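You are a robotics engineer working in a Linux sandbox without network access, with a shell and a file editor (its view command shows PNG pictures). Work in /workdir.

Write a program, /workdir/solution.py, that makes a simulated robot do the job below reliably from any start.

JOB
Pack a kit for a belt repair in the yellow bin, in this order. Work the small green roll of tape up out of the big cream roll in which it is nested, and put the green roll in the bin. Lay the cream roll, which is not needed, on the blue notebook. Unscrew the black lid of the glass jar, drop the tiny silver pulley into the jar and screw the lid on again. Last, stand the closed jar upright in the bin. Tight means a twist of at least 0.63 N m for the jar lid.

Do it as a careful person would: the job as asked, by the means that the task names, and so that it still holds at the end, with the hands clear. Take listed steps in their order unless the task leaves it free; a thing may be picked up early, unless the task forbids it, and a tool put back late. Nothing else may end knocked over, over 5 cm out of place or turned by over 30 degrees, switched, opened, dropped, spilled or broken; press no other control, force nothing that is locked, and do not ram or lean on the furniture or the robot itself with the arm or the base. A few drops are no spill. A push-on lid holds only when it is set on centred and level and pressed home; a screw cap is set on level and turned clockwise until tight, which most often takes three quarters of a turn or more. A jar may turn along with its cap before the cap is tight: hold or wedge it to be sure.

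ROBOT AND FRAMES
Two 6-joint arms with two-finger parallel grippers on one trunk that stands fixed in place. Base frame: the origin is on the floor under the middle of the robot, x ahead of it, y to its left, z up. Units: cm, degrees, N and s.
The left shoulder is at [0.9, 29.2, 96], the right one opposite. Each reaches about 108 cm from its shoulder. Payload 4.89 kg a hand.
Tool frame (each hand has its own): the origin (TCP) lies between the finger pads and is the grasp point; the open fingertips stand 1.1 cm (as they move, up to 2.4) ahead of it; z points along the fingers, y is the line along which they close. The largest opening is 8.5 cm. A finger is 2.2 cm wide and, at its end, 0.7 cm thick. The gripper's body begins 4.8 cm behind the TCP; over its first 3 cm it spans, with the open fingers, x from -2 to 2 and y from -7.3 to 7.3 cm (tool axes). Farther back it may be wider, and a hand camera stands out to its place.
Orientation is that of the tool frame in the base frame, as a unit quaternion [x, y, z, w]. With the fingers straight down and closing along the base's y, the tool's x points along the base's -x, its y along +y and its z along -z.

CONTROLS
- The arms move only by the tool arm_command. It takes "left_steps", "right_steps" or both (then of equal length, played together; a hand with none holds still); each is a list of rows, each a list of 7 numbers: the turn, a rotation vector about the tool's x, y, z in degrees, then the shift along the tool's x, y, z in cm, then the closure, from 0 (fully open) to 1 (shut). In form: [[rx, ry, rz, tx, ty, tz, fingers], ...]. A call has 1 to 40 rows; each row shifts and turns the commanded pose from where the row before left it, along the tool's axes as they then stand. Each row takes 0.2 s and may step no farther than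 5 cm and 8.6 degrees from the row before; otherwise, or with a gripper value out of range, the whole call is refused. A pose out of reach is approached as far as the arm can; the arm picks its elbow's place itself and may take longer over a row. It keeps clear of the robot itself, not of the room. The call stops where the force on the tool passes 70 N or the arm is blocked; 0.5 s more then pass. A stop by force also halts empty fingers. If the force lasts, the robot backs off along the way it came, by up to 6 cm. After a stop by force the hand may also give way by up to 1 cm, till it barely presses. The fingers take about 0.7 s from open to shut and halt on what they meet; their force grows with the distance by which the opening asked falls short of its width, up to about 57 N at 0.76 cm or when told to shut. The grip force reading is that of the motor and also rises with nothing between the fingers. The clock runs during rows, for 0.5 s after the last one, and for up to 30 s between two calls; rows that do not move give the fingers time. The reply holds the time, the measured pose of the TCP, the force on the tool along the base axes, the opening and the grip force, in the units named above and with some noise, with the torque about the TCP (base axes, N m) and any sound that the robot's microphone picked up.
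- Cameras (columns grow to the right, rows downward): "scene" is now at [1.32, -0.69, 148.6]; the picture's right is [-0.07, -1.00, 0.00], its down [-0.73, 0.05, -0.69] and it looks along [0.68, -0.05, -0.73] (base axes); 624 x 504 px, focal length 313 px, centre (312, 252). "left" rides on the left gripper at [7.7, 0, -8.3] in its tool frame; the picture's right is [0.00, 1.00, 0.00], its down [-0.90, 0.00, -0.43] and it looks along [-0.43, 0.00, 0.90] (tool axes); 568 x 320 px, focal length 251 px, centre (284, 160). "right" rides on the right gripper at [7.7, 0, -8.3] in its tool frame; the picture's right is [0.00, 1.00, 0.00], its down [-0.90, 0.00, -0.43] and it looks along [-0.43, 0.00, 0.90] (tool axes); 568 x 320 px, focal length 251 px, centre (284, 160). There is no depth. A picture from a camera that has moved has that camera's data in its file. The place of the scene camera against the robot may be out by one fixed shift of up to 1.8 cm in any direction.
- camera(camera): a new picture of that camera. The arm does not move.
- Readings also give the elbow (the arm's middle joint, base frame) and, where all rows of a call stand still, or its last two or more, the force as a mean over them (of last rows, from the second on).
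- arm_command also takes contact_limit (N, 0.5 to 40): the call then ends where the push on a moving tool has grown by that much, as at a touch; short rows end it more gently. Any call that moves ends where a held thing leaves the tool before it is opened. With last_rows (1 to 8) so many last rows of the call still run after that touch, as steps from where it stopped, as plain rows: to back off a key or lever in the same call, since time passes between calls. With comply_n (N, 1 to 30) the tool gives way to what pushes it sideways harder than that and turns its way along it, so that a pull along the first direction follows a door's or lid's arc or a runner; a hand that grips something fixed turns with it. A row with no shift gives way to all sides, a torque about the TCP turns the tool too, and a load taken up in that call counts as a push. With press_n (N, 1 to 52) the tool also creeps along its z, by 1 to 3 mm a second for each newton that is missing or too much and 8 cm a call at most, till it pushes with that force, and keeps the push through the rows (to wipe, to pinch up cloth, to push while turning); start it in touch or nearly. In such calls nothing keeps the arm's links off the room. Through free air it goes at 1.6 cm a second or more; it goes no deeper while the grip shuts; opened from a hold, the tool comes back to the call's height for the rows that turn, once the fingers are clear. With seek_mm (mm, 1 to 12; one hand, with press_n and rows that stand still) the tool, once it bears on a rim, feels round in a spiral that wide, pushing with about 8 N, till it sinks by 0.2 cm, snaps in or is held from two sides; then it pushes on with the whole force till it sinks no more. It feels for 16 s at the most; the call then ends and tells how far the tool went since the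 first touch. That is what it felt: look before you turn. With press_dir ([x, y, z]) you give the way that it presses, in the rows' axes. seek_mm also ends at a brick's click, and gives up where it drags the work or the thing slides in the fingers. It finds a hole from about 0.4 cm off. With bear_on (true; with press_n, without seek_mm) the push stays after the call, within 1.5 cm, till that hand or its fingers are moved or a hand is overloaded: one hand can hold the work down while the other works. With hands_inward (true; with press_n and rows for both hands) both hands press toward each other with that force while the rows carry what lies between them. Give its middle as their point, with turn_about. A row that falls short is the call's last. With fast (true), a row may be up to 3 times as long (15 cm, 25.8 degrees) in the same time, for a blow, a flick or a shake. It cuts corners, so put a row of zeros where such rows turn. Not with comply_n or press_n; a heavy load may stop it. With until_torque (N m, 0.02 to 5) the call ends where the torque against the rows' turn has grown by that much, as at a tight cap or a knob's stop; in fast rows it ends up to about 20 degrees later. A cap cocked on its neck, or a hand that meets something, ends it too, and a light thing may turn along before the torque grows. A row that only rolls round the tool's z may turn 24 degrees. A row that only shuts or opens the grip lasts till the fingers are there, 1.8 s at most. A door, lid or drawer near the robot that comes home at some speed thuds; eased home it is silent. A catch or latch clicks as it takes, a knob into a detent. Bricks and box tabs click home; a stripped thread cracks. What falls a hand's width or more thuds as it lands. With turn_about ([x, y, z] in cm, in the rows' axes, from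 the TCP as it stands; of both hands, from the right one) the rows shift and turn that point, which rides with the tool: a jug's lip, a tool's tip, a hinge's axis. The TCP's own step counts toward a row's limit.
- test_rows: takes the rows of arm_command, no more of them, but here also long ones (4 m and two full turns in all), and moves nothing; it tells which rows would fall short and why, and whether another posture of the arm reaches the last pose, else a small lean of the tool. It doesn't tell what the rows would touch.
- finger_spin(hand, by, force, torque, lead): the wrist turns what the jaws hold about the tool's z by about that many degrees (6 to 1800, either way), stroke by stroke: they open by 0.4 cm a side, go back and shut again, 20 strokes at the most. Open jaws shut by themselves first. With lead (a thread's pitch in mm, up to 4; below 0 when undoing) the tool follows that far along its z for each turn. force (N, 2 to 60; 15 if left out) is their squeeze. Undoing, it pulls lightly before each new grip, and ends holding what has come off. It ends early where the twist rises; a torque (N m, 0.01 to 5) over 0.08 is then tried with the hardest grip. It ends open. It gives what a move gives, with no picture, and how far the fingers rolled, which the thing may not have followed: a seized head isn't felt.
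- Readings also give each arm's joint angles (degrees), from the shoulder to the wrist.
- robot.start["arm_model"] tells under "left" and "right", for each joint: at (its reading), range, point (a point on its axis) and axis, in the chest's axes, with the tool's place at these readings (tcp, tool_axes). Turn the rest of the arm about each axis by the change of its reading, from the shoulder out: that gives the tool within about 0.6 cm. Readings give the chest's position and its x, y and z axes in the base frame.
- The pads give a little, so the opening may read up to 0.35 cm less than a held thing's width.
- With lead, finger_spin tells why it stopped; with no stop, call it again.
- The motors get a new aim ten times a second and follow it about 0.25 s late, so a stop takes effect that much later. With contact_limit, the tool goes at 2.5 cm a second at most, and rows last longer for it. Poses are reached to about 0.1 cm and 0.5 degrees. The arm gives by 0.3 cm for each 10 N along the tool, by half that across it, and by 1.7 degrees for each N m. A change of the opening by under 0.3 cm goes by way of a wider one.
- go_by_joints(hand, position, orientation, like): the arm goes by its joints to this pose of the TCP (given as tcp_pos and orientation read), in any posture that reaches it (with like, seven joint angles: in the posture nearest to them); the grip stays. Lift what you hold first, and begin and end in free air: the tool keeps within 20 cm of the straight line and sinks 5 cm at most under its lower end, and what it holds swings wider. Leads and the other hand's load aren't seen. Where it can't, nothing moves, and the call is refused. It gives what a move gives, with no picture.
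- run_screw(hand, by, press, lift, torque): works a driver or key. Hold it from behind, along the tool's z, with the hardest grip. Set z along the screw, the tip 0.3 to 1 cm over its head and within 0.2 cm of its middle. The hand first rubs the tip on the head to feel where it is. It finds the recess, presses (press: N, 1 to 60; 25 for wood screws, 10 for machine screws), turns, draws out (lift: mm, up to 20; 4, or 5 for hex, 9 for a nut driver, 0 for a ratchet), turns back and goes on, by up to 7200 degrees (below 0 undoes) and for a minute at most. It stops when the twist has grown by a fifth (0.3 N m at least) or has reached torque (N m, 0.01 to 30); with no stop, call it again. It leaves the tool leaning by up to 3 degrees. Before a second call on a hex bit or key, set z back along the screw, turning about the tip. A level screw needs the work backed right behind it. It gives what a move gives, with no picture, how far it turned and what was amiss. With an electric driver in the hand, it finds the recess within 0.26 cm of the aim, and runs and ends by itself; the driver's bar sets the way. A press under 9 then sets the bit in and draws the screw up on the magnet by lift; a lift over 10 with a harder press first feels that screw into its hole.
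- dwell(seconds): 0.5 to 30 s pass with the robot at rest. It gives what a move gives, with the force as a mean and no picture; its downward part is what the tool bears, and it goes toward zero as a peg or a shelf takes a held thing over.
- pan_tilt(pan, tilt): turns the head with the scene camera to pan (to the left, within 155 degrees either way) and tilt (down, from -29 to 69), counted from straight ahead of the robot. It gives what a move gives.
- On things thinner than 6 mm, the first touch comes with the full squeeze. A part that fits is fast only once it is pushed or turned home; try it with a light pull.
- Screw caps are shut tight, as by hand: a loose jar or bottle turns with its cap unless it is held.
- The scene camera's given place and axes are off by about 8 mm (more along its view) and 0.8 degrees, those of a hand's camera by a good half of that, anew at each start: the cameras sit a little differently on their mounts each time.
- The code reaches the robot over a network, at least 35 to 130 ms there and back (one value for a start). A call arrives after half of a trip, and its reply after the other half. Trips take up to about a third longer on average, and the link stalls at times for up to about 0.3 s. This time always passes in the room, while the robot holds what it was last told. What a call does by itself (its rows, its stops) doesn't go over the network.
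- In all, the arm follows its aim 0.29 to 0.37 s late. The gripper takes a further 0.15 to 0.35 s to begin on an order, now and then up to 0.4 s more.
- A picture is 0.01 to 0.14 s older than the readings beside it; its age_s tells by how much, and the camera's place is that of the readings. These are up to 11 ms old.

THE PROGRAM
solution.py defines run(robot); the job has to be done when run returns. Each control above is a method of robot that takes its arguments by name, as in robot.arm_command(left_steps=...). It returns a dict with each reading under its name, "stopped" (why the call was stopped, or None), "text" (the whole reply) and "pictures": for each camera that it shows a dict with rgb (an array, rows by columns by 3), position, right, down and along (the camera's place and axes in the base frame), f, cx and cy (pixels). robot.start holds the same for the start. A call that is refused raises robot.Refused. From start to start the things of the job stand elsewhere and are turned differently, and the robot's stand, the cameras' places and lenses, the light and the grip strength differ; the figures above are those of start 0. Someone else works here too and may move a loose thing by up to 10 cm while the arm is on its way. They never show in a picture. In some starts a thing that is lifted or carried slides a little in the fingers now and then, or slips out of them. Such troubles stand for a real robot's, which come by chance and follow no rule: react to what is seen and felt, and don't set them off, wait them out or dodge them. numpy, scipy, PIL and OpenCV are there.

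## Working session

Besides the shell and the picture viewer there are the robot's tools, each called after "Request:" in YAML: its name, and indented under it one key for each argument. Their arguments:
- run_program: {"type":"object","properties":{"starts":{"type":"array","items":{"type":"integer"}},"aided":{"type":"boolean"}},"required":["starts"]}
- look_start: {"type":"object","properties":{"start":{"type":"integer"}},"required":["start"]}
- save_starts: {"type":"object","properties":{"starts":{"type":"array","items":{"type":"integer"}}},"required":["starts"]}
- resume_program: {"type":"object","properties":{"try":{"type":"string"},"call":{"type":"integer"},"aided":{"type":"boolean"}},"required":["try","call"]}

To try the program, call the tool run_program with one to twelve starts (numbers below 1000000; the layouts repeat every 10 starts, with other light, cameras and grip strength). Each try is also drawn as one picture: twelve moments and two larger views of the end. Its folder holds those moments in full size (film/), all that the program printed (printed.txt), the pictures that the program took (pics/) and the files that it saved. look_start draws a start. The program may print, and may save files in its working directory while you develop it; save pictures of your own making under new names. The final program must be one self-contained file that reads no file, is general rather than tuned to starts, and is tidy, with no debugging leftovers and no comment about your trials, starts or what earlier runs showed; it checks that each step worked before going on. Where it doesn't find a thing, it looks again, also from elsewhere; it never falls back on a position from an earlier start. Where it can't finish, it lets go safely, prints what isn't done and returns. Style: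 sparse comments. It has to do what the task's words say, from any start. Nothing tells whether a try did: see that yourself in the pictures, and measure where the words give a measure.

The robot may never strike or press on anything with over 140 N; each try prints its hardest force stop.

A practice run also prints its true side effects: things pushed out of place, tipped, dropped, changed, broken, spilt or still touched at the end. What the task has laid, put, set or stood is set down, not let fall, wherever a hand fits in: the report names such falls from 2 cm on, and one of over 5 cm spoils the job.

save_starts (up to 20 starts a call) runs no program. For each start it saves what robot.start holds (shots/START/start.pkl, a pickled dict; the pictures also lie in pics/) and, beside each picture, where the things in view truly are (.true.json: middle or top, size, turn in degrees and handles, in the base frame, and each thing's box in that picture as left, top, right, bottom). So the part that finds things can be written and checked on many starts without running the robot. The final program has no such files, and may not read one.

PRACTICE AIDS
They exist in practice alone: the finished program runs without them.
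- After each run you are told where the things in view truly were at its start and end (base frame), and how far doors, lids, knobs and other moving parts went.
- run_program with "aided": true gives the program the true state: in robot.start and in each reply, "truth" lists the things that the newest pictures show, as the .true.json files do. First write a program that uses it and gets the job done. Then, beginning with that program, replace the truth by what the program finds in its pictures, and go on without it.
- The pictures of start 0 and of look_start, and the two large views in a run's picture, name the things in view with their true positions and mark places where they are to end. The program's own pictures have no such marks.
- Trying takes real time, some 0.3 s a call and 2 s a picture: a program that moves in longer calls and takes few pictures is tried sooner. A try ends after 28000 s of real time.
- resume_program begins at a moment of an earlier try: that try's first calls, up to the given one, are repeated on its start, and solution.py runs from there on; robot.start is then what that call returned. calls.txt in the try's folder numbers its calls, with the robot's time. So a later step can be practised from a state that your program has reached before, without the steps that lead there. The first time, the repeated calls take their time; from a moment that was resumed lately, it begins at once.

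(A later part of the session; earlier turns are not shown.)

```bash
cd /workdir && cat dev/p3.py
```

```text
class Block:
    """An upright box with rounded corners that stands on the mat."""

    def __init__(self, centre, top, half=(0, 0), angle=0.0, radius=0.0):
        self.centre, self.top, self.half, self.radius = point(centre, MAT), top, np.array(half), radius
        self.axes = turn([0, 0, angle])

    def gap(self, points):
        beyond = np.abs((points - self.centre) @ self.axes[:, :2]) - self.half
        return np.linalg.norm(beyond.clip(0), axis=-1) + beyond.max(-1).clip(max=0) - self.radius

    def corners(self, margin):
        feet = self.centre + lattice(*np.outer(self.half, (-1, 1)), (0,)) @ self.axes.T
        return np.vstack([cylinder(foot, self.radius + margin, self.top - MAT + margin) for foot in feet])


def boxes(centre, angle, rows):
    """Blocks from rows of (along, across, half length, half width, top) in a turned frame."""
    return [Block(centre + turn([0, 0, angle]) @ [u, v, 0], top, (a, b), angle) for u, v, a, b, top in rows]


def clearance(points, blocks):
    return np.min([np.maximum(block.gap(points), points[..., 2] - block.top).min(-1) for block in blocks], 0)


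def hand_points(opening):
    """Points on the outside of fingers, links, body and camera, in the tool frame."""
    half, tip, span = opening / 2, tip_ahead(opening), 6.4 + 0.9 * opening / OPEN
    profile = np.array([(1.1, half, tip), (1.1, half + 0.7, tip), (1.1, half + 1.15, tip - 0.6),
                        (1.1, half + 1.15, tip - 3), (1.5, half + 2.8, tip - 4.5), (2, span, -5.5), (2, span, -7.8)])
    profile = np.vstack([profile, (profile[3:-1] + profile[4:]) / 2])
    parts = [profile * [x, y, 1] for x in (-1, 0, 1) for y in (-1, 1)]
    parts += [circle(UP * z, radius, np.arange(0.0, 360, 30)) for z, radius in ((-7.8, 3.8), (-10, 5.2), (-19, 5.2))]
    return np.vstack(parts + [lattice((6.8, 7.9, 9, 10), (-1.4, 0, 1.4), (-8.55,))])


class Link:
    def __init__(self, robot):
        self.robot, self.readings = robot, robot.start

    def call(self, name, **arguments):
        """Runs a control and tells why it was stopped, if it was."""
        try:
            self.readings = getattr(self.robot, name)(**arguments)
        except self.robot.Refused as refusal:
            raise Trouble(f"{name} was refused: {refusal}") from refusal
        return self.readings["stopped"]

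    def picture(self, camera):
        return self.robot.camera(camera=camera)["pictures"][camera]


class Arm:
    def __init__(self, link, side):
        self.link, self.side, self.sign = link, side, 1 if side == "left" else -1
        self.base = np.add(link.readings["arm_model"][side]["point"][0], link.readings["chest position"])
        self.upright_joints = self.read("joint angles")
        self.mount, self.closure, self.loose = np.zeros(6), 0.0, OPEN
        self.load, self.foot_at, self.held_lean, self.parked = None, None, 0.0, False

    def read(self, name):
        return np.array(self.link.readings[f"{self.side}_{name}"], float)

    @property
    def place(self):
        return self.read("tcp_pos")

    @property
    def axes(self):
        return Rotation.from_quat(self.read("orientation")).as_matrix()

    @property
    def opening(self):
        return float(self.read("opening"))

    @property
    def foot(self):
        """The middle of the held thing's underside."""
        return self.place + self.axes @ self.foot_at

    @property
    def pose(self):
        """The yaw is counted on through half turns, as the last joint has it."""
        axes, joints = self.axes, self.read("joint angles")
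        wound = self.sign * (joints[6] - joints[0])
        lean = np.degrees(np.arctan2(axes[2, 0], -axes[2, 2]))
        return Pose(self.place, wound + wrap(bearing(axes[:, 1]) - 90 - wound), lean)

    def posture(self, places, axes):
        """Wrist point, direction of the arm's plane and distance from shoulder to forearm's end."""
        wrist = places - WRIST * axes[:, 2]
        azimuth = bearing(wrist - self.base) + self.sign * np.degrees(
            np.arcsin(13.3 / np.maximum(distance(wrist, self.base), 14)))
        outward = np.cross(axes[:, 2], heading(azimuth + 90))
        end = wrist - 10 * outward / np.linalg.norm(outward, axis=-1, keepdims=True) - self.base
        return wrist, azimuth, np.hypot((end * heading(azimuth)).sum(-1), end[..., 2])

    def route(self, goal, step):
        """Poses from here to the goal, with gentle ends; the wrist keeps to a straight line."""
        start = self.pose
        swing = wrap(goal.yaw - start.yaw) if start.lean > 45 else goal.yaw - start.yaw
        first, last = attitude(start.yaw, start.lean), attitude(goal.yaw, goal.lean)
        rest = rotation_vector(first.T @ self.axes)
        angle = np.hypot(swing, goal.lean - start.lean) + np.linalg.norm(rest)
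        sweep = WRIST * np.radians(abs(swing)) * np.sin(np.radians(max(abs(start.lean), abs(goal.lean))))
        count = max((np.linalg.norm(goal.place - start.place) + 2 * sweep) / step, angle / 8)
        weights = np.array([0.4] + [1] * int(count) + [0.6, 0.3, 0.12, 0.05])
        poses = []
        for u in weights.cumsum() / weights.sum():
            yaw, lean = start.yaw + swing * u, start.lean + (goal.lean - start.lean) * u
            bow = attitude(yaw, lean)[:, 2] - (1 - u) * first[:, 2] - u * last[:, 2]
            place = start.place + (goal.place - start.place) * u + WRIST * bow * [1, 1, 0]
            poses.append((Pose(place, yaw, lean), attitude(yaw, lean) @ turn(rest * (1 - u))))
        return poses

    def play(self, rows, **options):
        for k in range(0, len(rows), 40):
            steps = [[*map(float, row), self.closure] for row in rows[k:k + 40]]
            stopped = self.link.call("arm_command", **{f"{self.side}_steps": steps}, **options)
            if stopped:
                return stopped
        return None

    def try_move(self, goal, step=4.0, **options):
        rows, place, axes = [], self.place, self.axes
        for pose, turned in self.route(goal, step):
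            rows.append([*rotation_vector(axes.T @ turned), *(axes.T @ (pose.place - place))])
            place, axes = pose.place, turned
        return self.play(rows, **options)

    def move(self, goal, step=4.0, **options):
        stopped = self.try_move(goal, step, **options)
        self.check_load()
        if stopped or np.linalg.norm(self.place - goal.place) > 1.5:
            raise Trouble(f"the {self.side} hand was stopped: {stopped}")

    def rise(self, z, step=4.0):
        if z > self.place[2] + 0.3:
            self.move(self.pose._replace(place=point(self.place, z)), step)

    def settle(self, goal):
        for _ in range(3):
            if distance(self.place, goal.place) > 0.08:
                self.move(goal._replace(place=goal.place + 0.3 * (self.place - goal.place)), 1.0)

    def feel_to(self, goal, limit=6):
        self.move(goal, 1.0, contact_limit=limit)

    def touch_down(self, goal):
        """Lowers what is held till it bears; tells how far above the goal that was."""
        if self.place[2] > goal.place[2] + 1.3:
            stopped = self.try_move(lifted(goal, 1.0), 1.0, contact_limit=5)
        else:
            stopped = None
        for depth in (0.9, 4.5):
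            stopped = stopped or self.try_move(lifted(goal, -depth), 0.12, contact_limit=4)
        self.check_load()
        if not stopped:
            raise Trouble(f"nothing bears the {GRIPS[self.load].thing}")
        return self.place[2] - goal.place[2]

    def fingers(self, opening):
        self.closure = float(np.clip(1 - opening / OPEN, 0, 1))
        self.play([[0] * 6])

    def holds(self, kind):
        least, most = GRIPS[kind].widths
        return least < self.opening < most

    def check_load(self):
        if self.load == "jar" and self.holds("cap"):
            self.load, self.foot_at = "cap", UP * GRIPS["cap"].height
            raise Trouble("the jar has slid down in the fingers")
        if self.load and not self.holds(self.load):
            raise Trouble(f"the {GRIPS[self.load].thing} left the fingers")

    def let_go(self):
        self.load = None
        self.fingers(self.loose)

    def load_points(self):
        """The held thing's outside in the tool frame."""
        if not self.load:
            return np.zeros((0, 3))
        name = GRIPS[self.load].thing
        return self.foot_at + cylinder(np.zeros(3), RADIUS[name], HEIGHT[name]) @ self.axes

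    def swing(self, goal, like):
        """Changes the arm's posture on the way to the goal."""
        orientation = Rotation.from_matrix(attitude(goal.yaw, goal.lean)).as_quat()
        for shift in ([0, 0, 0], [0, 0, 2], [0, -2, 1], [1, -4, 3]):
            try:
                stopped = self.link.call("go_by_joints", hand=self.side, position=(goal.place + shift).tolist(),
                                         orientation=orientation.tolist(), like=list(map(float, like)))
                break
            except Trouble as refusal:
                stopped = refusal
        if stopped:
            raise Trouble(f"the {self.side} arm did not swing round: {stopped}")
```

```bash
cd /workdir && sed -n 1,330p dev/p4.py
```

```text
class Workplace:
    """What is known of the worktop and the things on it, and plans that keep clear of them."""

    def __init__(self, top):
        self.top = top
        self.at, self.angle = {}, {}
        self.lid_on, self.holder = True, None

    def outline(self, name, margin=0.0):
        foot, half = self.at[name], {"bin": BIN_HALF, "notebook": BOOK_HALF}.get(name, (0, 0))
        return Block(foot, foot[2] + HEIGHT[name], half, self.angle.get(name, 0), RADIUS.get(name, 0) + margin)

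    def lies_on(self, name, place):
        return name in self.at and self.outline(name).gap(place) < 0

    def ground(self, place):
        if self.lies_on("bin", place):
            return MAT + BIN_FLOOR
        return MAT + HEIGHT["notebook"] * self.lies_on("notebook", place)

    def holder_blocks(self):
        if self.holder is None:
            return []
        return boxes(self.holder.place, self.holder.yaw + 180, [
            (-3.3, 5.8, 4.6, 1.5, 104.3), (-3.3, -5.8, 4.6, 1.5, 104.3), (-19, 0, 11.2, 4.6, 113), (-32, -11, 15, 18, 135)])

    def blocks(self, *skip):
        (a, b), rim, (deep, wide) = BIN_HALF, MAT + HEIGHT["bin"], TOP_SIZE / 2
        blocks = [self.outline(name) for name in self.at if name not in ("bin", *skip)] + self.holder_blocks()
        wall = [(deep + 12, 0, 9.5, 99, 300)]
        edges = [row for s in (-1, 1) for row in ((s * deep, 0, 1, wide, MAT + 1.5), (0, s * wide, deep, 1, MAT + 1.5))]
        blocks += boxes(point(self.top.mean(0), MAT), 0, wall if "rim" in skip else wall + edges)
        if "bin" in self.at:
            blocks += boxes(self.at["bin"], self.angle["bin"], [
                (a - 0.65, 0, 0.65, b, rim), (0.35 - a, 0, 0.35, b, MAT + BIN_LIP)] + [
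                row for s in (-1, 1) for row in ((0, s * (b - 0.3), a, 0.3, rim), (0.35 - a, s * (b - 0.7), 0.35, 0.7, rim))])
        return blocks

    def find(self, name, views, near=None):
        """The middle of a thing's underside, searched all over the mat or close to a place; else None."""
        if name in ("bin", "notebook"):
            covers = [other for other in ("cream", "jar", "bin") if other in self.at and name == "notebook"]
            hidden = [self.outline(other).corners(0.3) for other in covers]
            model = ("yellow", bin_faces()) if name == "bin" else ("blue", notebook_faces())
            guess = point(self.at[name], self.angle[name]) if name in self.at else None
            fit = find_solid([view.without(hidden) for view in views], self.top, *model, guess)
            if fit:
                self.angle[name] = fit[1]
            return fit and fit[0]
        if near is not None:
            return self.find_round(name, views, around(near, 1.5), near[2], True)
        area = self.top + [[RADIUS[name]], [-RADIUS[name]]]
        foot = self.find_round(name, views, area, MAT, False)
        if foot is None and name == "jar" and "bin" in self.at:
            foot = self.find_round(name, views, around(self.at["bin"], 9), MAT + BIN_FLOOR, False)
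        if foot is not None and self.ground(foot) != foot[2]:
            foot = self.find_round(name, views, around(foot, 2), self.ground(foot), False)
        return foot

    def find_round(self, name, views, area, ground, close):
        z = ground + HEIGHT[name]
        if name == "green":
            centre = find_ring(views, area, "green", z, GREEN_CORE, RADIUS[name], step=0.05 if close else 0.15)
        elif name == "cream":
            centre = find_ring(views, area, "pale", z, CREAM_CORE, RADIUS[name])
        elif name == "pulley":
            centre = find_pulley(self.apart(name, views), area, ground)
        else:
            kind = "lid" if name == "lid" else "shut jar" if self.lid_on else "open jar"
            if close:
                score, foot = fit_rings(views, point(area.mean(0), ground), RINGS[kind])
                return foot if score > 0.54 else None
            views = views if kind == "shut jar" else self.apart(name, views)
            centre = find_rings(views, area, ground, RINGS[kind], smooth=kind != "open jar")
        return None if centre is None else point(centre, ground)

    def apart(self, name, views):
        """The views with all other things blanked out."""
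        others = [self.outline(other) for other in self.at if other not in (name, "pulley")] + self.holder_blocks()[:3]
        return [view.without(block.corners(0.5) for block in others) for view in views]

    def note(self, name, views, near=None):
        foot = self.find(name, views, near)
        if foot is not None:
            self.at[name] = foot
        return foot is not None

    def plan(self, ways, spots, body, blocks, merit=0.0, yaws=range(0, 360, 10)):
        """The best arm, pose and offset that bring a point of the tool onto one of the spots.
        Each way is an arm, that point's offset and a lean."""
        best, spots = (-np.inf, None), np.atleast_2d(spots)
        for yaw, (arm, offset, lean) in itertools.product(yaws, ways):
            axes = attitude(yaw, lean)
            places = spots - axes @ offset
            room = clearance(places[:, None] + body @ axes.T, blocks)
            wrist, azimuth, _ = arm.posture(places, axes)
            stretch = arm.posture(np.maximum(places, [-999, -999, CLEAR]), axes)[2]
            twist = wrap(yaw - azimuth)
            score = (room.clip(max=2) + merit - 0.15 * (stretch - 74).clip(0) - 0.002 * np.abs(twist)
                     - 0.04 * abs(lean) - 0.04 * (-arm.sign * wrist[:, 1]).clip(0) - 0.6 * arm.parked)
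            allowed = (room > 0.35) & (stretch < 80.5) & (np.abs(twist) < 160)
            allowed &= inside(wrist, self.top + [[-12, 2.5], [-4, -2.5]])
            k = np.where(allowed, score, -np.inf).argmax()
            if allowed[k] and score[k] > best[0]:
                best = score[k], (arm, Pose(places[k], azimuth[k] + twist[k], lean), offset)
        return best[1]

    def plan_grip(self, arms, kind, goal=None):
        """With a goal, only such grips count as can also put the thing down there."""
        grip, ways = GRIPS[kind], []
        body, blocks = hand_points(grip.opening), self.blocks(grip.thing, *["cream"] * (kind == "core"))
        for arm, lean, aside in itertools.product(arms, grip.leans, {-grip.aside, grip.aside}):
            slant = np.sin(np.radians(lean))
            way = arm, attitude(0, lean).T @ [-1.7 * slant, aside, -grip.height - 1.1 * abs(slant)], lean
            if goal is None or self.plan([way], goal, body, blocks):
                ways.append(way)
        return self.plan(ways, self.at[grip.thing], body, blocks)

    def plan_load(self, arm, spots, merit=0.0, skip=(), yaws=range(0, 360, 10)):
        grip = GRIPS[arm.load]
        body = np.vstack([hand_points(max(grip.opening, arm.opening)), arm.load_points()])
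        plan = self.plan([(arm, arm.foot_at, arm.held_lean)], spots, body, self.blocks(grip.thing, *skip), merit, yaws)
        if plan is None:
            raise Trouble(f"no way to put down the {grip.thing}")
        return plan[1]

    def free_spots(self, name, near):
        spots = grid(self.top + [[RADIUS[name] + 2.5], [-RADIUS[name] - 2.5]], 1.5, MAT).reshape(-1, 3)
        blocks = [self.outline(other) for other in self.at if other != name] + self.holder_blocks()
        room = np.min([block.gap(spots) for block in blocks], 0) - RADIUS[name]
        open_air = np.min([block.gap(spots) for block in blocks if block.top > MAT + 5], 0, initial=11)
        merit = np.where(room > 0.8, room.clip(max=3) + 0.3 * open_air - 0.12 * distance(spots, near), -99)
        best = np.argsort(-merit)[:40]
        return spots[best], merit[best]

    def plan_hold(self, right):
        """Where the jar should stand, and from which direction the right hand should take hold of it."""
        jar, (front, side) = self.at["jar"], self.top[0]
        spots = grid(np.array([[front + 6.5, side + 20], [front + 16, self.top[1][1] - 6]]), 1.5, MAT).reshape(-1, 3)
        spots = np.vstack([jar, spots])
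        blocks = self.blocks("jar", "rim")
        shift = distance(spots, jar)
        merit = -0.03 * shift - (shift > 0) * (1 if self.lid_on else 9) - 0.3 * (right.posture(spots + UP * 18, attitude(0))[2] - 76).clip(0)
        standing = np.min([self.outline(name).gap(spots) for name in self.at if name != "jar"], 0) - RADIUS["jar"]
        merit += np.where(shift > 0, np.where(standing > 1.5, standing.clip(max=5), -99), standing.clip(max=5)) / 2
        best = -50, None
        for direction in (20, 30, 40, 50, 60):
            axes, places = attitude(direction - 180, HOLD_LEAN), spots + UP * (HOLD_Z - MAT)
            wrist, azimuth, _ = right.posture(places, axes)
            body = np.vstack([hand_points(OPEN) - UP * back for back in (0, 3.5, 7)])
            room = clearance(places[:, None] + body @ axes.T, blocks)
            forearm = (wrist + UP * 10)[:, None] + heading(azimuth - 90)[:, None] * np.arange(0, 21, 4)[:, None]
            room = np.minimum(room, clearance(forearm, blocks) - 6)
            score = merit + room.clip(max=2.5) - 0.02 * abs(direction - 35) - 0.15 * (24 - wrist[:, 0]).clip(0)
            if "pulley" in self.at:
                u, v, _ = ((self.at["pulley"] - spots) @ turn([0, 0, direction])).T
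                score -= 1.5 * (((u < 7) & (np.abs(v) < 10.5)) | ((u < -8) & (v < 12)))
            score = np.where((room > 0.6) & (wrist[:, 0] < front - 4), score, -99)
            if score.max() > best[0]:
                best = score.max(), (spots[score.argmax()], direction)
        return best[1]


class Job:
    def __init__(self, robot):
        self.link = Link(robot)
        self.arms = self.left, self.right = Arm(self.link, "left"), Arm(self.link, "right")
        self.work, self.views, self.failures = None, [], 0
        self.sideways = self.holding = False

    # Looking

    def look(self, arm, past_load=True):
        view = View(self.link.picture(arm.side), arm.mount, arm.opening)
        loaded = [other for other in self.arms if other.load and past_load]
        bodies = [other.place + other.load_points() @ other.axes.T for other in loaded]
        bodies += [other.place + hand_points(other.opening) @ other.axes.T for other in loaded if other is not arm]
        self.views = [view.without(bodies)]
        return self.views

    def viewpoint(self, arms, target, height=36, leans=(12, 22), yaws=range(0, 360, 30)):
        spots = grid(around(target, 18), 3, MAT + height).reshape(-1, 3)
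        ways = [(arm, CAMERA_AT, lean) for arm in arms for lean in leans]
        plan = self.work.plan(ways, spots, hand_points(OPEN)[::4], self.work.blocks(), -0.25 * distance(spots, target), yaws)
        if plan is None:
            raise Trouble("no place to look from")
        return plan[:2]

    def look_down(self, arms, target, *how, **options):
        arm, pose = self.viewpoint(arms, target, *how, **options)
        self.travel(arm, pose)
        return self.look(arm)

    def free_arms(self):
        return [self.left] if self.sideways else list(self.arms)

    def middle(self):
        """A place that both hands reach."""
        return point(self.work.top.mean(0) - [10, 0], MAT)

    def nearest_arm(self, name):
        return min(self.arms, key=lambda arm: distance(arm.base, self.work.at[name]))

    def locate(self, name, arms=None):
        """Finds a thing from above, where it was last seen or else anywhere, and notes what lies round it."""
        work, middle = self.work, self.work.top.mean(0)
        targets = [work.at[name]] * 2 if name in work.at else []
        targets += [point(middle + [x, y], MAT) for x, y in ((-8, 18), (10, 18), (10, 0), (-8, 0), (-8, -18), (10, -18))]
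        for k, target in enumerate(targets):
            yaws = range(0, 360, 30) if k != 1 else (90, 120, 240, 270)
            views = self.look_down(arms if arms and k < 2 else self.free_arms(), target, yaws=yaws)
            self.glance(views, name)
            if work.note(name, views):
                if distance(target, work.at[name]) < 6 or work.note(name, self.look_down(self.free_arms(), work.at[name])):
                    return work.at[name]
        raise Trouble(f"the {name} is not in sight")

    def glance(self, views, *skip):
        """Renews the places of large things that have clearly moved and that these views show whole."""
        work = self.work
        for name in ("bin", "notebook", "cream", "jar"):
            if name in work.at and name not in skip and not (name == "jar" and self.holding):
                place, angles = work.at[name], dict(work.angle)
                if work.note(name, views):
                    corners = work.outline(name).corners(0)[None]
                    shown = max(view.sample(corners, view.seen)[0].mean() for view in views)
                    if shown < 0.75 or not 1.5 < distance(place, work.at[name]) < 13:
                        work.at[name], work.angle = place, angles

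    def watch(self, name, arm):
        """Looks at a target past what the arm carries, with both cameras; tells how far it has moved."""
        other = self.left if arm is self.right else self.right
        self.park(other, self.work.at[name])
        before, own = self.work.at[name], self.look(arm)
        if not (self.work.note(name, own + self.look(other)) or self.work.note(name, own)):
            raise Trouble(f"the {name} is not in sight")
        return distance(before, self.work.at[name])

    def survey(self):
        pictures = self.link.readings["pictures"]
        views = [View(pictures["scene"])] + [View(pictures[arm.side], opening=arm.opening) for arm in self.arms]
        for pan, tilt in ((0, 40), (20, 45), (-20, 45), (0, 55), (None, None)):
            top = find_worktop(views)
            if top is not None:
                break
            if pan is None:
                raise Trouble("the worktop is not in sight")
            self.link.call("pan_tilt", pan=pan, tilt=tilt)
            views = [View(self.link.picture("scene"))] + self.look(self.left) + self.look(self.right)
        self.work = Workplace(top)
        self.work.note("cream", views)

    def calibrate(self, arm):
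        """Sees the cream roll from five sides to learn how the hand's camera really sits."""
        work = self.work
        cream = work.at["cream"] if "cream" in work.at else self.locate("cream")
        azimuth = bearing(cream - arm.base)
        views, centres = [], []
        for twist, lean, height in ((-70, 12, 28), (-135, 25, 38), (-135, 8, 28), (70, 25, 29), (135, 12, 38)):
            views += self.look_down([arm], cream, height, [lean], [azimuth + twist])
            if not work.note("cream", views[-1:]):
                del work.at["cream"]
                raise Trouble("the cream roll is not where it was")
            centres.append(work.at["cream"] + UP * HEIGHT["cream"])
        mount = fit_mount(views, centres)
        if mount is None:
            raise Trouble(f"the {arm.side} camera's views disagree")
        arm.mount = mount

    def take_stock(self):
        work, middle, views = self.work, self.work.top.mean(0), []
        for arm, x in ((self.left, -12), (self.left, 6), (self.right, -10), (self.right, 6)):
            views += self.look_down([arm], point(middle + [x, 14 * arm.sign], MAT), 40, yaws=(-20, 0, 20))
        top = find_worktop(views)
        work.top = work.top if top is None else top
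        for name in ("bin", "notebook", "cream", "green", "jar", "pulley"):
            if not work.note(name, views):
                self.locate(name)

    # Moving

    def gate(self, pose):
        """The same pose, moved in front of the worktop, clear of what stands beside it."""
        wrist = pose.place - WRIST * attitude(pose.yaw, pose.lean)[:, 2]
        lane = np.clip(wrist[1], self.work.top[0][1] + 3, self.work.top[1][1] - 3)
        return pose._replace(place=pose.place + [0, lane - wrist[1], 0])

    def parking(self, arm, target=None):
        wrist = arm.base + [22, -5 * arm.sign, 64]
        yaw = bearing((point(self.work.top.mean(0), MAT) if target is None else target) - wrist)
        return Pose(wrist + WRIST * attitude(yaw, -10)[:, 2], yaw, -10)

    def park(self, arm, target=None):
        if arm.parked and target is None:
            return
        goal = self.parking(arm, target)
        if not arm.parked:
            arm.rise(self.headroom())
            arm.move(self.gate(goal))
        arm.move(goal)
        arm.parked = True

    def headroom(self):
        return CLEAR + 4 * self.sideways

    def travel(self, arm, goal):
        """Moves an empty hand over everything to a pose at least as high."""
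        for other in self.free_arms():
            if other is not arm:
                self.park(other)
        if arm.parked:
            arm.parked = False
            arm.move(self.gate(arm.pose))
        arm.rise(self.headroom())
        arm.move(goal._replace(place=point(goal.place, max(goal.place[2], self.headroom()))))

    def carry(self, arm, goal, target=None, least=2.5):
        """Brings the load over the goal, no higher than it has to be; a target gets a wide berth."""
        blocks = self.work.blocks(GRIPS[arm.load].thing) + ([self.work.outline(target, 10)] if target else [])
        body = np.vstack([hand_points(arm.opening), arm.load_points()])
        route, heights = arm.route(goal._replace(place=point(goal.place, arm.place[2])), 1.5), []
        for pose, axes in route:
            points = point(pose.place, 0) + body @ axes.T
            tops = [np.where(block.gap(points) < 1.5, block.top, MAT) for block in blocks if block.top < 120]
            heights.append((np.max(tops, 0) + least - points[:, 2]).max())
        heights = np.maximum(heights, goal.place[2] + 1.2)
        split = max(np.argmax(heights > heights.max() - 3) - 1, 0)
        for first, last in ((0, split), (split, len(route))) if split > 5 else ((0, len(route)),):
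            arm.rise(heights[first:last].max(), 2.5)
            end = route[last - 1][0]
```

```bash
cd /workdir && sed -n 331,700p dev/p4.py; cat dev/dbg.py; cat dev/sh.py dev/tr.sh dev/lg.sh dev/mv.py
```

```text
            arm.move(end._replace(place=point(end.place, max(arm.place[2], heights[first:last].max()))), 2.5)

    def plan_grip(self, kind, arms, goal=None):
        plan = self.work.plan_grip(arms, kind, goal)
        if plan is None:
            raise Trouble(f"no way to take the {GRIPS[kind].thing}")
        return plan

    def close_in(self, arm, pose, opening):
        arm.loose = opening
        if opening < OPEN:
            arm.fingers(opening)
        arm.feel_to(lifted(pose, 2.5))
        arm.settle(lifted(pose, 2.5))
        arm.move(pose, 0.3, contact_limit=6)

    def take(self, kind, arms, goal=None):
        """Grips a thing after a last look at it from just above."""
        work, grip = self.work, GRIPS[kind]
        for _ in range(3):
            arm, pose, offset = self.plan_grip(kind, arms, goal)
            self.travel(arm, lifted(pose, 7))
            before = work.at[grip.thing]
            if work.note(grip.thing, self.look(arm), before):
                break
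            if distance(before, self.locate(grip.thing, [arm])) < 0.3:
                self.travel(arm, lifted(pose, 7))
                break
        else:
            raise Trouble(f"the {grip.thing} keeps moving")
        self.close_in(arm, pose._replace(place=pose.place + work.at[grip.thing] - before), grip.opening)
        arm.fingers(grip.squeeze)
        arm.load, arm.foot_at, arm.held_lean = kind, offset, pose.lean
        if not arm.holds(kind):
            raise Trouble(f"the fingers missed the {grip.thing}")
        del work.at[grip.thing]
        return arm

    def set_down(self, arm, goal, slack=1.6):
        name = GRIPS[arm.load].thing
        if arm.touch_down(goal) > slack:
            raise Trouble(f"something is under the {name}")
        foot = arm.foot
        self.work.at[name] = point(foot, self.work.ground(foot))
        self.withdraw(arm)

    def withdraw(self, arm):
        arm.let_go()
        arm.rise(CLEAR, 2.5)
        if arm.loose < OPEN:
            arm.loose = OPEN
            arm.fingers(OPEN)

    def put_aside(self, arm, near):
        goal = self.work.plan_load(arm, *self.work.free_spots(GRIPS[arm.load].thing, near), yaws=range(0, 360, 20))
        self.carry(arm, goal)
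        self.set_down(arm, goal, 3.5 if self.failures < 3 else np.inf)

    def deliver(self, arm, target, aim):
        """Carries the load to the bin or the notebook and sets it down where that is by then."""
        for _ in range(3):
            self.carry(arm, aim(), target)
            if self.watch(target, arm) < 1.5:
                goal = aim(yaws=[arm.pose.yaw + d for d in (-4, -2, 0, 2, 4)])
                self.carry(arm, goal)
                return self.set_down(arm, goal)
        raise Trouble(f"the {target} keeps moving")

    def put_in_bin(self, arm, lengthwise):
        work, name = self.work, arm.load

        def aim(yaws=None):
            places = lattice(lengthwise, np.arange(-2, 2.1, 0.5), (BIN_FLOOR,))
            spots = work.at["bin"] + places @ turn([0, 0, work.angle["bin"]]).T
            merit = 0.15 * np.abs(places[:, 0]) * (name == "green") - 0.1 * np.abs(places[:, 1])
            return work.plan_load(arm, spots, merit, yaws=yaws or work.angle["bin"] + np.arange(0, 360, 30))

        self.deliver(arm, "bin", aim)
        if not work.lies_on("bin", self.locate(name, [arm])):
            raise Trouble(f"the {name} is not in the bin")

    # The jar

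    def hold_jar(self):
        """The right hand takes hold of the jar from the side, where need be after the jar is moved."""
        work, left, right = self.work, self.left, self.right
        if self.holding:
            return
        self.release_jar()
        self.locate("jar", [left])
        plan = work.plan_hold(right)
        if plan is None:
            raise Trouble("no way to hold the jar")
        spot, direction = plan
        if distance(spot, work.at["jar"]) > 0:
            arm = self.take("jar", self.arms)
            goal = work.plan_load(arm, spot)
            self.carry(arm, goal)
            self.set_down(arm, goal)
        self.park(left)
        self.park(right)
        before, back = work.at["jar"], -7.5 * heading(direction)
        pose = Pose(point(before + back, HOLD_Z), direction - 180, HOLD_LEAN)
        right.parked, self.sideways = False, True
        right.swing(lifted(pose, 26), SIDEWAYS_JOINTS)
        right.move(lifted(pose, 12))
        if distance(before, self.locate("jar", [left])) > 1.5:
            raise Trouble("the jar has been moved")
        self.travel(*self.viewpoint([left], work.at["jar"], 30, [5], (-20, 0, 20)))
        work.holder = pose._replace(place=point(work.at["jar"], HOLD_Z))
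        right.feel_to(pose._replace(place=work.holder.place + back))
        if not work.note("jar", self.look(left), work.at["jar"]):
            raise Trouble("the jar has been moved")
        work.holder = pose = pose._replace(place=point(work.at["jar"], HOLD_Z))
        right.feel_to(pose._replace(place=pose.place + 0.75 * back))
        right.settle(pose._replace(place=pose.place + 0.75 * back))
        right.move(pose, 0.4, contact_limit=4)
        right.fingers(0)
        if not right.holds("jar"):
            raise Trouble("the fingers missed the jar")
        work.note("jar", self.look(left), work.at["jar"])
        across = right.axes[:, 1] * [1, 1, 0]
        work.at["jar"] = work.at["jar"] + across * (across @ (right.place - work.at["jar"]))
        self.holding = True

    def release_jar(self):
        if not self.sideways:
            return
        right, self.holding = self.right, False
        self.park(self.left)
        right.fingers(OPEN)
        if right.place[2] < HOLD_Z + 3 and distance(right.place, self.work.holder.place) < 6.5:
            right.move(right.pose._replace(place=right.place + 7.5 * heading(right.pose.yaw)), 1.5)
        right.rise(HOLD_Z + 26)
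        right.swing(self.parking(right), right.upright_joints)
        right.parked, self.sideways, self.work.holder = True, False, None

    def spin(self, by, torque):
        """Turns the lid till it is off or tight; tells how far the fingers rolled."""
        rolled = 0
        for _ in range(2):
            stopped = self.link.call("finger_spin", hand="left", by=by, force=45, torque=torque, lead=3 * by / abs(by))
            rolled += abs(self.link.readings.get("fingers rolled", 0))
            if stopped:
                break
        return rolled

    def sees_pulley_in_jar(self, arm):
        jar = self.work.at["jar"]
        views = self.look_down([arm], jar, 30)
        return find_pulley(views, around(jar, 3), MAT + 0.4) is not None

    # The steps of the job

    def pack_green(self):
        work, arm = self.work, self.nearest_arm("bin")
        if self.failures:
            self.locate("bin")
        green = self.locate("green", [arm])
        if work.lies_on("bin", green) and abs((green - work.at["bin"]) @ heading(work.angle["bin"])) > 5.3:
            return
        if distance(green, work.at["cream"]) < 4 or not work.plan_grip([arm], "green"):
            self.put_aside(self.take("core", self.arms), self.middle())
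            if distance(self.locate("green", [arm]), work.at["cream"]) < 4:
                raise Trouble("the green roll is still nested")
        self.put_in_bin(self.take("green", [arm]), (-7, -6.5, -6, 6))

    def sees_cream_on_notebook(self):
        middle = point(self.locate("cream"), MAT + HEIGHT["notebook"])
        blue, seen = plan_view(self.views, "blue", circle(middle, np.array([[1.5], [2.2], [2.9]])))
        return blue.sum() > 0.7 * seen.sum()

    def lay_cream(self):
        work = self.work
        if self.failures:
            self.locate("notebook")
        if self.sees_cream_on_notebook():
            return
        goal = work.at["notebook"] + UP * HEIGHT["notebook"]
        if not work.plan_grip(self.arms, "cream", goal):
            self.put_aside(self.take("cream", self.arms), self.middle())
        arm = self.take("cream", self.arms, goal)

        def aim(yaws=range(0, 360, 10)):
            shifts = lattice((-1, -0.5, 0, 0.5, 1), (-1, -0.5, 0, 0.5, 1), (HEIGHT["notebook"],))
            return work.plan_load(arm, work.at["notebook"] + shifts, -distance(shifts, UP), ["notebook"], yaws)

        self.deliver(arm, "notebook", aim)
        if not self.sees_cream_on_notebook():
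            raise Trouble("the cream roll does not lie on the notebook")

    def open_jar(self):
        """Takes the lid off, whether it is tight or only lies on the neck, and lays it on the mat."""
        work, left = self.work, self.left
        if not work.lid_on:
            return self.locate("lid", [left])
        self.hold_jar()
        pose = self.plan_grip("cap", [left])[1]
        self.travel(left, pose)
        self.close_in(left, pose, OPEN)
        left.fingers(0)
        if not left.holds("lid"):
            work.lid_on = "lid" not in work.at
            raise Trouble("the fingers found no lid on the jar")
        self.spin(-720, 2.5)
        left.fingers(0)
        if left.try_move(lifted(left.pose, 1.5), 0.3, contact_limit=12) and left.holds("lid"):
            raise Trouble("the lid has not come off")
        left.load, left.foot_at, left.held_lean, work.lid_on = "lid", UP * GRIPS["lid"].height, 0, False
        work.at.pop("lid", None)
        self.put_aside(left, work.at["jar"])

    def drop_pulley(self):
        work = self.work
        if distance(work.at["pulley"], work.at["jar"]) > 5 or not self.sees_pulley_in_jar(self.left):
            if self.failures > 1 or not work.plan_grip(self.free_arms(), "pulley"):
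                self.release_jar()
            if self.failures and not self.holding:
                self.locate("jar")
            self.locate("pulley")
            arm = self.take("pulley", self.free_arms())
            self.carry(arm, work.plan_load(arm, point(work.at["jar"], MAT + MOUTH_H - 3), skip=["jar"]), "jar")
            if not self.holding and not work.note("jar", self.look(arm), work.at["jar"]):
                raise Trouble("the jar has been moved")
            goal = work.plan_load(arm, point(work.at["jar"], MAT + MOUTH_H - 3), skip=["jar"], yaws=[arm.pose.yaw])
            arm.feel_to(goal, 4)
            arm.loose, work.at["pulley"] = 2.3, work.at["jar"]
            self.withdraw(arm)
            if not self.sees_pulley_in_jar(arm):
                raise Trouble("the pulley is not seen in the jar")
        del work.at["pulley"]

    def close_jar(self):
        work, left = self.work, self.left
        self.hold_jar()
        if work.lid_on:
            self.open_jar()
        self.locate("lid", [left])
        self.take("lid", [left])
        goal = work.plan_load(left, point(work.at["jar"], LID_SEAT), skip=["jar"])
        self.carry(left, goal)
        if fit_rings(self.look(left, False), left.foot, RINGS["lid"], 0.3)[0] < 0.45:
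            raise Trouble("the lid has slid in the fingers")
        left.settle(goal._replace(place=point(goal.place, left.place[2])))
        if left.touch_down(goal) > 0.4:
            left.play([[0] * 6] * 2, press_n=7, seek_mm=3)
        work.lid_on, work.at["lid"] = True, work.at["jar"]
        left.let_go()
        left.move(goal._replace(place=work.at["jar"] + UP * (GRIPS["cap"].height + 0.3)), 0.3, contact_limit=6)
        if self.spin(720, TIGHT) < 150:
            raise Trouble("the lid has not taken the thread")
        left.fingers(0)
        if "torque" not in (left.play([[0, 0, 0.8, 0, 0, 0]] * 40, until_torque=TIGHT) or ""):
            raise Trouble("the lid is not tight")
        self.withdraw(left)
        if work.find("jar", self.look(self.right), work.at["jar"]) is None:
            raise Trouble("the lid does not sit low and level")
        del work.at["lid"]

    def pack_jar(self):
        self.release_jar()
        if self.failures:
            self.locate("bin")
        arm = self.nearest_arm("bin")
        if not self.work.lies_on("bin", self.locate("jar", [arm])):
            self.put_in_bin(self.take("jar", [arm]), np.arange(-5, 5.1, 0.5))

    def stand_clear(self):
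        self.release_jar()
        for arm in self.arms:
            self.park(arm)

    def recover(self):
        """Sets down what is still held and lifts the hands clear."""
        work = self.work
        for arm in self.free_arms() if work else []:
            if arm.load and arm.holds(arm.load):
                self.glance(self.look(arm))
                self.put_aside(arm, arm.place if self.failures < 2 else self.middle())
            elif not arm.parked:
                if arm.load:
                    work.at[GRIPS[arm.load].thing] = point(arm.foot, MAT)
                    work.lid_on |= arm.load == "lid" and distance(arm.place, work.at["jar"]) < 5
                self.withdraw(arm)

    def attempt(self, step, tries=5):
        for self.failures in range(tries):
            try:
                if self.failures:
                    self.recover()
                step()
                return True
            except Trouble as trouble:
                print(f"Trouble: {trouble}")
        return False


def run(robot):
    job = Job(robot)
    steps = [("find the worktop", job.survey),
             ("check the right camera", lambda: job.calibrate(job.right)),
             ("check the left camera", lambda: job.calibrate(job.left)),
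             ("find the things", job.take_stock),
             ("put the green roll in the bin", job.pack_green),
             ("lay the cream roll on the notebook", job.lay_cream),
             ("unscrew the lid", job.open_jar),
             ("drop the pulley into the jar", job.drop_pulley),
             ("screw the lid on", job.close_jar),
             ("stand the jar in the bin", job.pack_jar)]
    while steps and job.attempt(steps[0][1]):
        del steps[0]
    if steps:
        job.attempt(job.recover)
    if job.work and not job.attempt(job.stand_clear):
        steps.append(("take the hands away", None))
    print("Not done: " + "; ".join(name for name, _ in steps) if steps else "The kit is packed.")


# ---- development logging
import pickle as _pk, sys as _sys, traceback as _tb
np.set_printoptions(precision=2, suppress=True, linewidth=200)
_log = open('log.txt', 'w'); _T = {}; _N = [0]; _shots = []
_NAMES = dict(green='insulating tape', cream='masking tape', jar='wash jar', lid='jar lid', pulley='belt pulley', bin='parts bin', notebook='notebook')
def _say(*a): print(*a, file=_log, flush=True)
def _where(): return '>'.join(f.name for f in _tb.extract_stack()[:-2] if f.filename.endswith('solution.py') and f.name not in ('run', 'attempt', '<lambda>', 'play', 'move', '_l', 'look', 'try_move', 'viewpoint', '<listcomp>'))
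_call = Link.call
def _c(self, name, **k):
    _N[0] += 1
    try: r = _call(self, name, **k)
    except Trouble as e: _say(_N[0], _where(), 'REFUSED', e); raise
    R = self.readings; s = k.get('hand') or ('left' if 'left_steps' in k else 'right')
    _T.update({t['name']: t for t in R.get('truth', [])})
    extra = {q: v for q, v in R.items() if q not in self.robot.start and 'allow' not in q and 'mean' not in q and q != 'truth'}
    _say(_N[0], '%.0fs' % R['clock'], _where(), s[0], np.array(R[s + '_tcp_pos']), 'F', R[s + '_ft_force'], 'w', R[s + '_opening'], 'g', R[s + '_finger_force'], (r or '').split(';')[0].replace('the force on the tool changed by as much as was asked', 'touch'), {q: v for q, v in extra.items() if not q.startswith('stopped')} or '')
    return r
Link.call = _c
def _p(self, camera):
    _N[0] += 1; r = self.robot.camera(camera=camera); _T.update({t['name']: t for t in r.get('truth', [])})
    _say(_N[0], _where(), 'PIC', camera); return r['pictures'][camera]
Link.picture = _p
_look = Job.look
def _l(self, arm, *a):
    v = _look(self, arm, *a)
    if 'close_jar' in _where() and 'jar lid' in _T: _say('      lid', _T['jar lid']['centre'], _T['jar lid']['foot_top_z'], 'tilt', _T['jar lid']['tilt'], 'yaw', _T['jar lid']['yaw'], 'jar', _T['wash jar']['centre'], _T['wash jar']['yaw'])
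    _shots.append(dict(n=_N[0], side=arm.side, where=_where(), mount=arm.mount, opening=arm.opening, T=dict(_T), at=dict(self.work.at) if self.work else {}, angle=dict(self.work.angle) if self.work else {}, load=arm.load, foot_at=arm.foot_at, place=arm.place, axes=arm.axes, top=self.work and self.work.top))
    _pk.dump(_shots, open('shots.pkl', 'wb')); return v
Job.look = _l
_find = Workplace.find
def _f(self, name, views, near=None):
    r = _find(self, name, views, near); t = _T.get(_NAMES[name])
    _say('      find', name, 'near' if near is not None else '', r, '' if r is None or not t else 'err %s%s' % (r[:2] - t['centre'][:2], ' !!!' if distance(r, np.array(t['centre'])) > 1 else ''), t['centre'] if t and r is None else '')
    return r
Workplace.find = _f
_init = Trouble.__init__
def _ti(self, *a): _init(self, *a); _say('TROUBLE', *a)
Trouble.__init__ = _ti
# usage: sh.py run pattern [max] [scale] [cols] [mask]  -> montage of the program's pictures whose call path matches
exec(open('/workdir/dev/p1.py').read()+open('/workdir/dev/p2.py').read()+open('/workdir/dev/p3.py').read()+open('/workdir/dev/p4.py').read())
import pickle, glob, json, sys, re
from PIL import Image
np.set_printoptions(precision=2, suppress=True, linewidth=200)
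def loadpic(f):
    p={k:(np.array(v) if isinstance(v,list) else v) for k,v in json.load(open(f[:-3]+'json')).items()}; p['rgb']=np.array(Image.open(f).convert('RGB')); return p
def shots(run):
    d=glob.glob(f'/workdir/runs/{run}')[-1]; S=pickle.load(open(d+'/shots.pkl','rb'))
    F=[f for f in sorted(glob.glob(d+'/pics/*.png')) if '/000_' not in f and 'scene' not in f]
    for s,f in zip(S,F): s['file']=f
    return S
def view(s): return View(loadpic(s['file']),s['mount'],s['opening'])
def montage(ims,cols,scale=1):
    ims=[cv2.resize(i,None,fx=scale,fy=scale,interpolation=cv2.INTER_AREA if scale<1 else cv2.INTER_CUBIC) for i in ims]
    ims+=[0*ims[0]]*(-len(ims)%cols)
    Image.fromarray(np.vstack([np.hstack(ims[k:k+cols]) for k in range(0,len(ims),cols)])).save('/workdir/v/m.png')
if __name__=='__main__':
    a=sys.argv+[None]*5; ims=[]
    for run in a[1].split(','):
        for s in [s for s in shots(run) if re.search(a[2],'%d %s'%(s['n'],s['where']))][:int(a[3] or 6)]:
            im=(255*(loadpic(s['file'])['rgb']/255.)**.75).astype(np.uint8)
            cv2.putText(im,'%s %d %s'%(run[-3:],s['n'],s['where'][:-8][-50:]),(3,12),0,.4,(255,255,0)); ims.append(im)
    montage(ims,int(a[5] or 3),float(a[4] or 1))
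#!/bin/sh
# tr.sh RUN PATTERN BEFORE AFTER : short log round a trouble
grep -v "find \(bin\|notebook\|cream\) .*[^!]$" /workdir/runs/$1/log.txt | grep -m${5:-1} -B${3:-6} -A${4:-2} "$2" | sed 's/put_in_bin>//; s/deliver>//; s/look_down>//; s/stopped in//; s/  */ /g' | cut -c1-190
#!/bin/sh
# lg.sh RUN FROM_PATTERN [N]
sed -n "/$2/,\$p" /workdir/runs/$1/log.txt | cut -c1-${4:-200} | head -${3:-60}
from sh import *
# true movements of the things between the program's pictures
for d in sorted(sum((glob.glob('/workdir/runs/'+r) for r in sys.argv[1].split(',')),[])):
    S=shots(d.split('/')[-1]); P={}
    for s in S:
        for n in (sys.argv[2].split(',') if len(sys.argv)>2 else ('parts bin','notebook')):
            if n in s['T']:
                c=np.array(s['T'][n]['centre'])
                if n in P and np.abs(c-P[n][0]).max()>.15: print(d[-7:],n,P[n][0],'->',c,'tilt',s['T'][n]['tilt'],'between',P[n][1],s['n'],s['where'][:50])
                if n not in P or np.abs(c-P[n][0]).max()>.15: P[n]=[c,s['n']]
                P[n][1]=s['n']
```

```bash
cd /workdir && ls runs | tail -30; ls runs/017_start52; grep -n "close_jar\|lid \|pack_jar\|TROUBLE" runs/017_start52/log.txt | sed 's/  */ /g' | cut -c1-210 | tail -75
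```

```text
015_start36
015_start37
015_start38
015_start39
015_start40
015_start41
015_start42
015_start43
015_start44
015_start45
016_start37
016_start39
016_start42
016_start46
016_start48
016_start50
017_start47
017_start49
017_start50
017_start51
017_start52
017_start53
017_start54
017_start55
017_start56
017_start57
017_start58
017_start59
018_start57
019_start52
calls.txt
film
film.png
log.txt
pics
printed.txt
shots.pkl
solution.py
376:247 668s pack_jar>locate>look_down>travel r [ 61.95 -26.89 122.25] F [0.8, 0.0, -0.1] w 8.56 g 0.0 
377:248 pack_jar>locate>look_down PIC right
382:249 672s pack_jar>locate>look_down>travel r [ 50.7 -1.04 122.35] F [-0.7, -1.2, -0.1] w 8.56 g 0.1 
383:250 pack_jar>locate>look_down PIC right
388:251 677s pack_jar>locate>look_down>travel r [ 44.7 -6.95 122.35] F [1.3, -0.2, -0.6] w 8.56 g 0.1 
389:252 pack_jar>locate>look_down PIC right
394:253 684s pack_jar>locate>look_down>travel>park r [ 30.72 -27.85 136.16] F [0.3, -0.3, 0.3] w 8.56 g 0.2 
395:254 685s pack_jar>locate>look_down>travel>park r [ 30.92 -33.92 136.13] F [-0.4, -0.4, -0.2] w 8.56 g 0.2 
396:255 687s pack_jar>locate>look_down>travel l [ 30.88 27.75 136.12] F [-0.4, 0.4, 0.3] w 8.47 g 0.1 
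397:256 691s pack_jar>locate>look_down>travel l [ 59.11 17.91 122.32] F [0.4, 0.2, 0.4] w 8.47 g 0.0 
398:257 pack_jar>locate>look_down PIC left
403:258 697s pack_jar>locate>look_down>travel l [ 68.34 23.1 122.31] F [0.5, 0.1, -0.5] w 8.47 g 0.1 
404:259 pack_jar>locate>look_down PIC left
409:260 701s pack_jar>locate>look_down>travel l [ 68.4 5.04 122.15] F [0.7, 0.0, -1.0] w 8.47 g 0.2 
410:261 pack_jar>locate>look_down PIC left
415:262 706s pack_jar>locate>look_down>travel l [ 56.2 5.04 122.36] F [0.0, 0.2, -0.7] w 8.47 g 0.2 
416:263 pack_jar>locate>look_down PIC left
421:264 712s pack_jar>locate>look_down>travel>park l [ 30.98 27.94 136.09] F [-0.7, -0.7, -0.5] w 8.47 g 0.1 
422:265 714s pack_jar>locate>look_down>travel>park l [ 30.84 33.84 136.2 ] F [0.0, -0.2, 0.1] w 8.47 g 0.1 
423:266 716s pack_jar>locate>look_down>travel r [ 30.8 -27.88 136.06] F [0.5, -0.2, -1.0] w 8.56 g 0.1 
424:267 719s pack_jar>locate>look_down>travel r [ 59.21 -17.87 122.3 ] F [0.8, 0.2, -0.8] w 8.56 g 0.0 
425:268 pack_jar>locate>look_down PIC right
430:269 726s pack_jar>locate>look_down>travel r [ 68.41 -23.09 122.39] F [-0.1, 0.1, 0.3] w 8.56 g 0.1 
431:270 pack_jar>locate>look_down PIC right
436:TROUBLE the jar is not in sight
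438:272 732s pack_jar>locate>look_down>travel r [ 61.82 -26.76 122.16] F [0.2, 0.0, 0.1] w 8.56 g 0.0 
439:273 pack_jar>locate>look_down PIC right
444:274 736s pack_jar>locate>look_down>travel r [ 50.59 -1.26 122.34] F [0.0, 0.8, 0.2] w 8.56 g 0.1 
445:275 pack_jar>locate>look_down PIC right
450:276 741s pack_jar>locate>look_down>travel r [ 44.91 -6.88 122.41] F [-0.2, 0.9, 0.6] w 8.56 g 0.0 
451:277 pack_jar>locate>look_down PIC right
456:278 748s pack_jar>locate>look_down>travel>park r [ 30.75 -27.83 136.14] F [-1.1, 0.6, 0.0] w 8.56 g 0.1 
457:279 750s pack_jar>locate>look_down>travel>park r [ 30.79 -33.83 136.21] F [0.2, 0.6, 0.8] w 8.56 g 0.0 
458:280 752s pack_jar>locate>look_down>travel l [ 30.71 27.99 136.28] F [-0.6, -0.8, -0.3] w 8.47 g 0.1 
459:281 756s pack_jar>locate>look_down>travel l [ 59.23 18.11 122.35] F [0.9, 0.8, 0.2] w 8.47 g 0.2 
460:282 pack_jar>locate>look_down PIC left
465:283 762s pack_jar>locate>look_down>travel l [ 68.4 23.02 122.22] F [-0.3, 0.7, 0.2] w 8.47 g 0.1 
466:284 pack_jar>locate>look_down PIC left
471:285 765s pack_jar>locate>look_down>travel l [ 68.39 5.04 122.4 ] F [0.9, -1.1, -0.1] w 8.47 g 0.1 
472:286 pack_jar>locate>look_down PIC left
477:287 770s pack_jar>locate>look_down>travel l [ 56.13 5.2 122.28] F [-0.2, -0.4, -0.3] w 8.47 g 0.1 
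478:288 pack_jar>locate>look_down PIC left
483:289 776s pack_jar>locate>look_down>travel>park l [ 30.98 27.89 136.21] F [-1.3, 0.2, -0.3] w 8.47 g 0.0 
484:290 778s pack_jar>locate>look_down>travel>park l [ 30.86 33.9 136.11] F [-0.4, -0.6, -0.1] w 8.47 g 0.1 
485:291 780s pack_jar>locate>look_down>travel r [ 30.83 -27.9 136.16] F [0.2, 0.0, 0.1] w 8.56 g 0.1 
486:292 783s pack_jar>locate>look_down>travel r [ 59.19 -17.96 122.35] F [-1.5, 0.4, 0.0] w 8.56 g 0.0 
487:293 pack_jar>locate>look_down PIC right
492:294 790s pack_jar>locate>look_down>travel r [ 68.36 -23.03 122.38] F [0.5, 0.7, -0.8] w 8.56 g 0.0 
493:295 pack_jar>locate>look_down PIC right
498:TROUBLE the jar is not in sight
500:297 796s pack_jar>locate>look_down>travel r [ 61.83 -26.9 122.21] F [0.0, 0.8, 0.0] w 8.56 g 0.0 
501:298 pack_jar>locate>look_down PIC right
506:299 800s pack_jar>locate>look_down>travel r [ 50.59 -1.13 122.23] F [0.2, 0.0, 0.4] w 8.56 g 0.1 
507:300 pack_jar>locate>look_down PIC right
512:301 805s pack_jar>locate>look_down>travel r [ 44.88 -6.96 122.27] F [-0.2, 0.5, -0.6] w 8.56 g 0.1 
513:302 pack_jar>locate>look_down PIC right
518:303 812s pack_jar>locate>look_down>travel>park r [ 30.66 -27.78 136.33] F [-0.4, -0.7, -0.4] w 8.56 g 0.1 
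519:304 814s pack_jar>locate>look_down>travel>park r [ 30.88 -33.77 136.22] F [-0.5, -0.2, -0.9] w 8.56 g 0.2 
520:305 816s pack_jar>locate>look_down>travel l [ 30.79 27.95 136.11] F [-0.7, -0.1, 0.3] w 8.47 g 0.1 
521:306 819s pack_jar>locate>look_down>travel l [ 59.06 17.85 122.36] F [0.4, -0.9, 0.0] w 8.47 g 0.0 
522:307 pack_jar>locate>look_down PIC left
527:308 826s pack_jar>locate>look_down>travel l [ 68.45 23.18 122.22] F [0.1, 0.2, -0.3] w 8.47 g 0.1 
528:309 pack_jar>locate>look_down PIC left
533:310 829s pack_jar>locate>look_down>travel l [ 68.36 4.95 122.28] F [0.0, -0.7, 0.6] w 8.47 g 0.0 
534:311 pack_jar>locate>look_down PIC left
539:312 833s pack_jar>locate>look_down>travel l [ 56.22 5.02 122.36] F [0.9, -0.4, 0.5] w 8.47 g 0.1 
540:313 pack_jar>locate>look_down PIC left
545:314 839s pack_jar>locate>look_down>travel>park l [ 30.76 27.85 136.18] F [-0.5, -0.2, -0.1] w 8.47 g 0.0 
546:315 841s pack_jar>locate>look_down>travel>park l [ 30.87 33.94 136.19] F [-0.5, -0.1, 1.0] w 8.47 g 0.0 
547:316 843s pack_jar>locate>look_down>travel r [ 30.88 -27.79 136.11] F [0.7, -0.6, -0.5] w 8.56 g 0.1 
548:317 847s pack_jar>locate>look_down>travel r [ 59.06 -18.09 122.1 ] F [0.8, 0.0, -0.8] w 8.56 g 0.0 
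549:318 pack_jar>locate>look_down PIC right
554:319 852s pack_jar>locate>look_down>travel r [ 68.46 -23.09 122.32] F [0.4, -0.1, -0.6] w 8.56 g 0.1 
555:320 pack_jar>locate>look_down PIC right
560:TROUBLE the jar is not in sight
```

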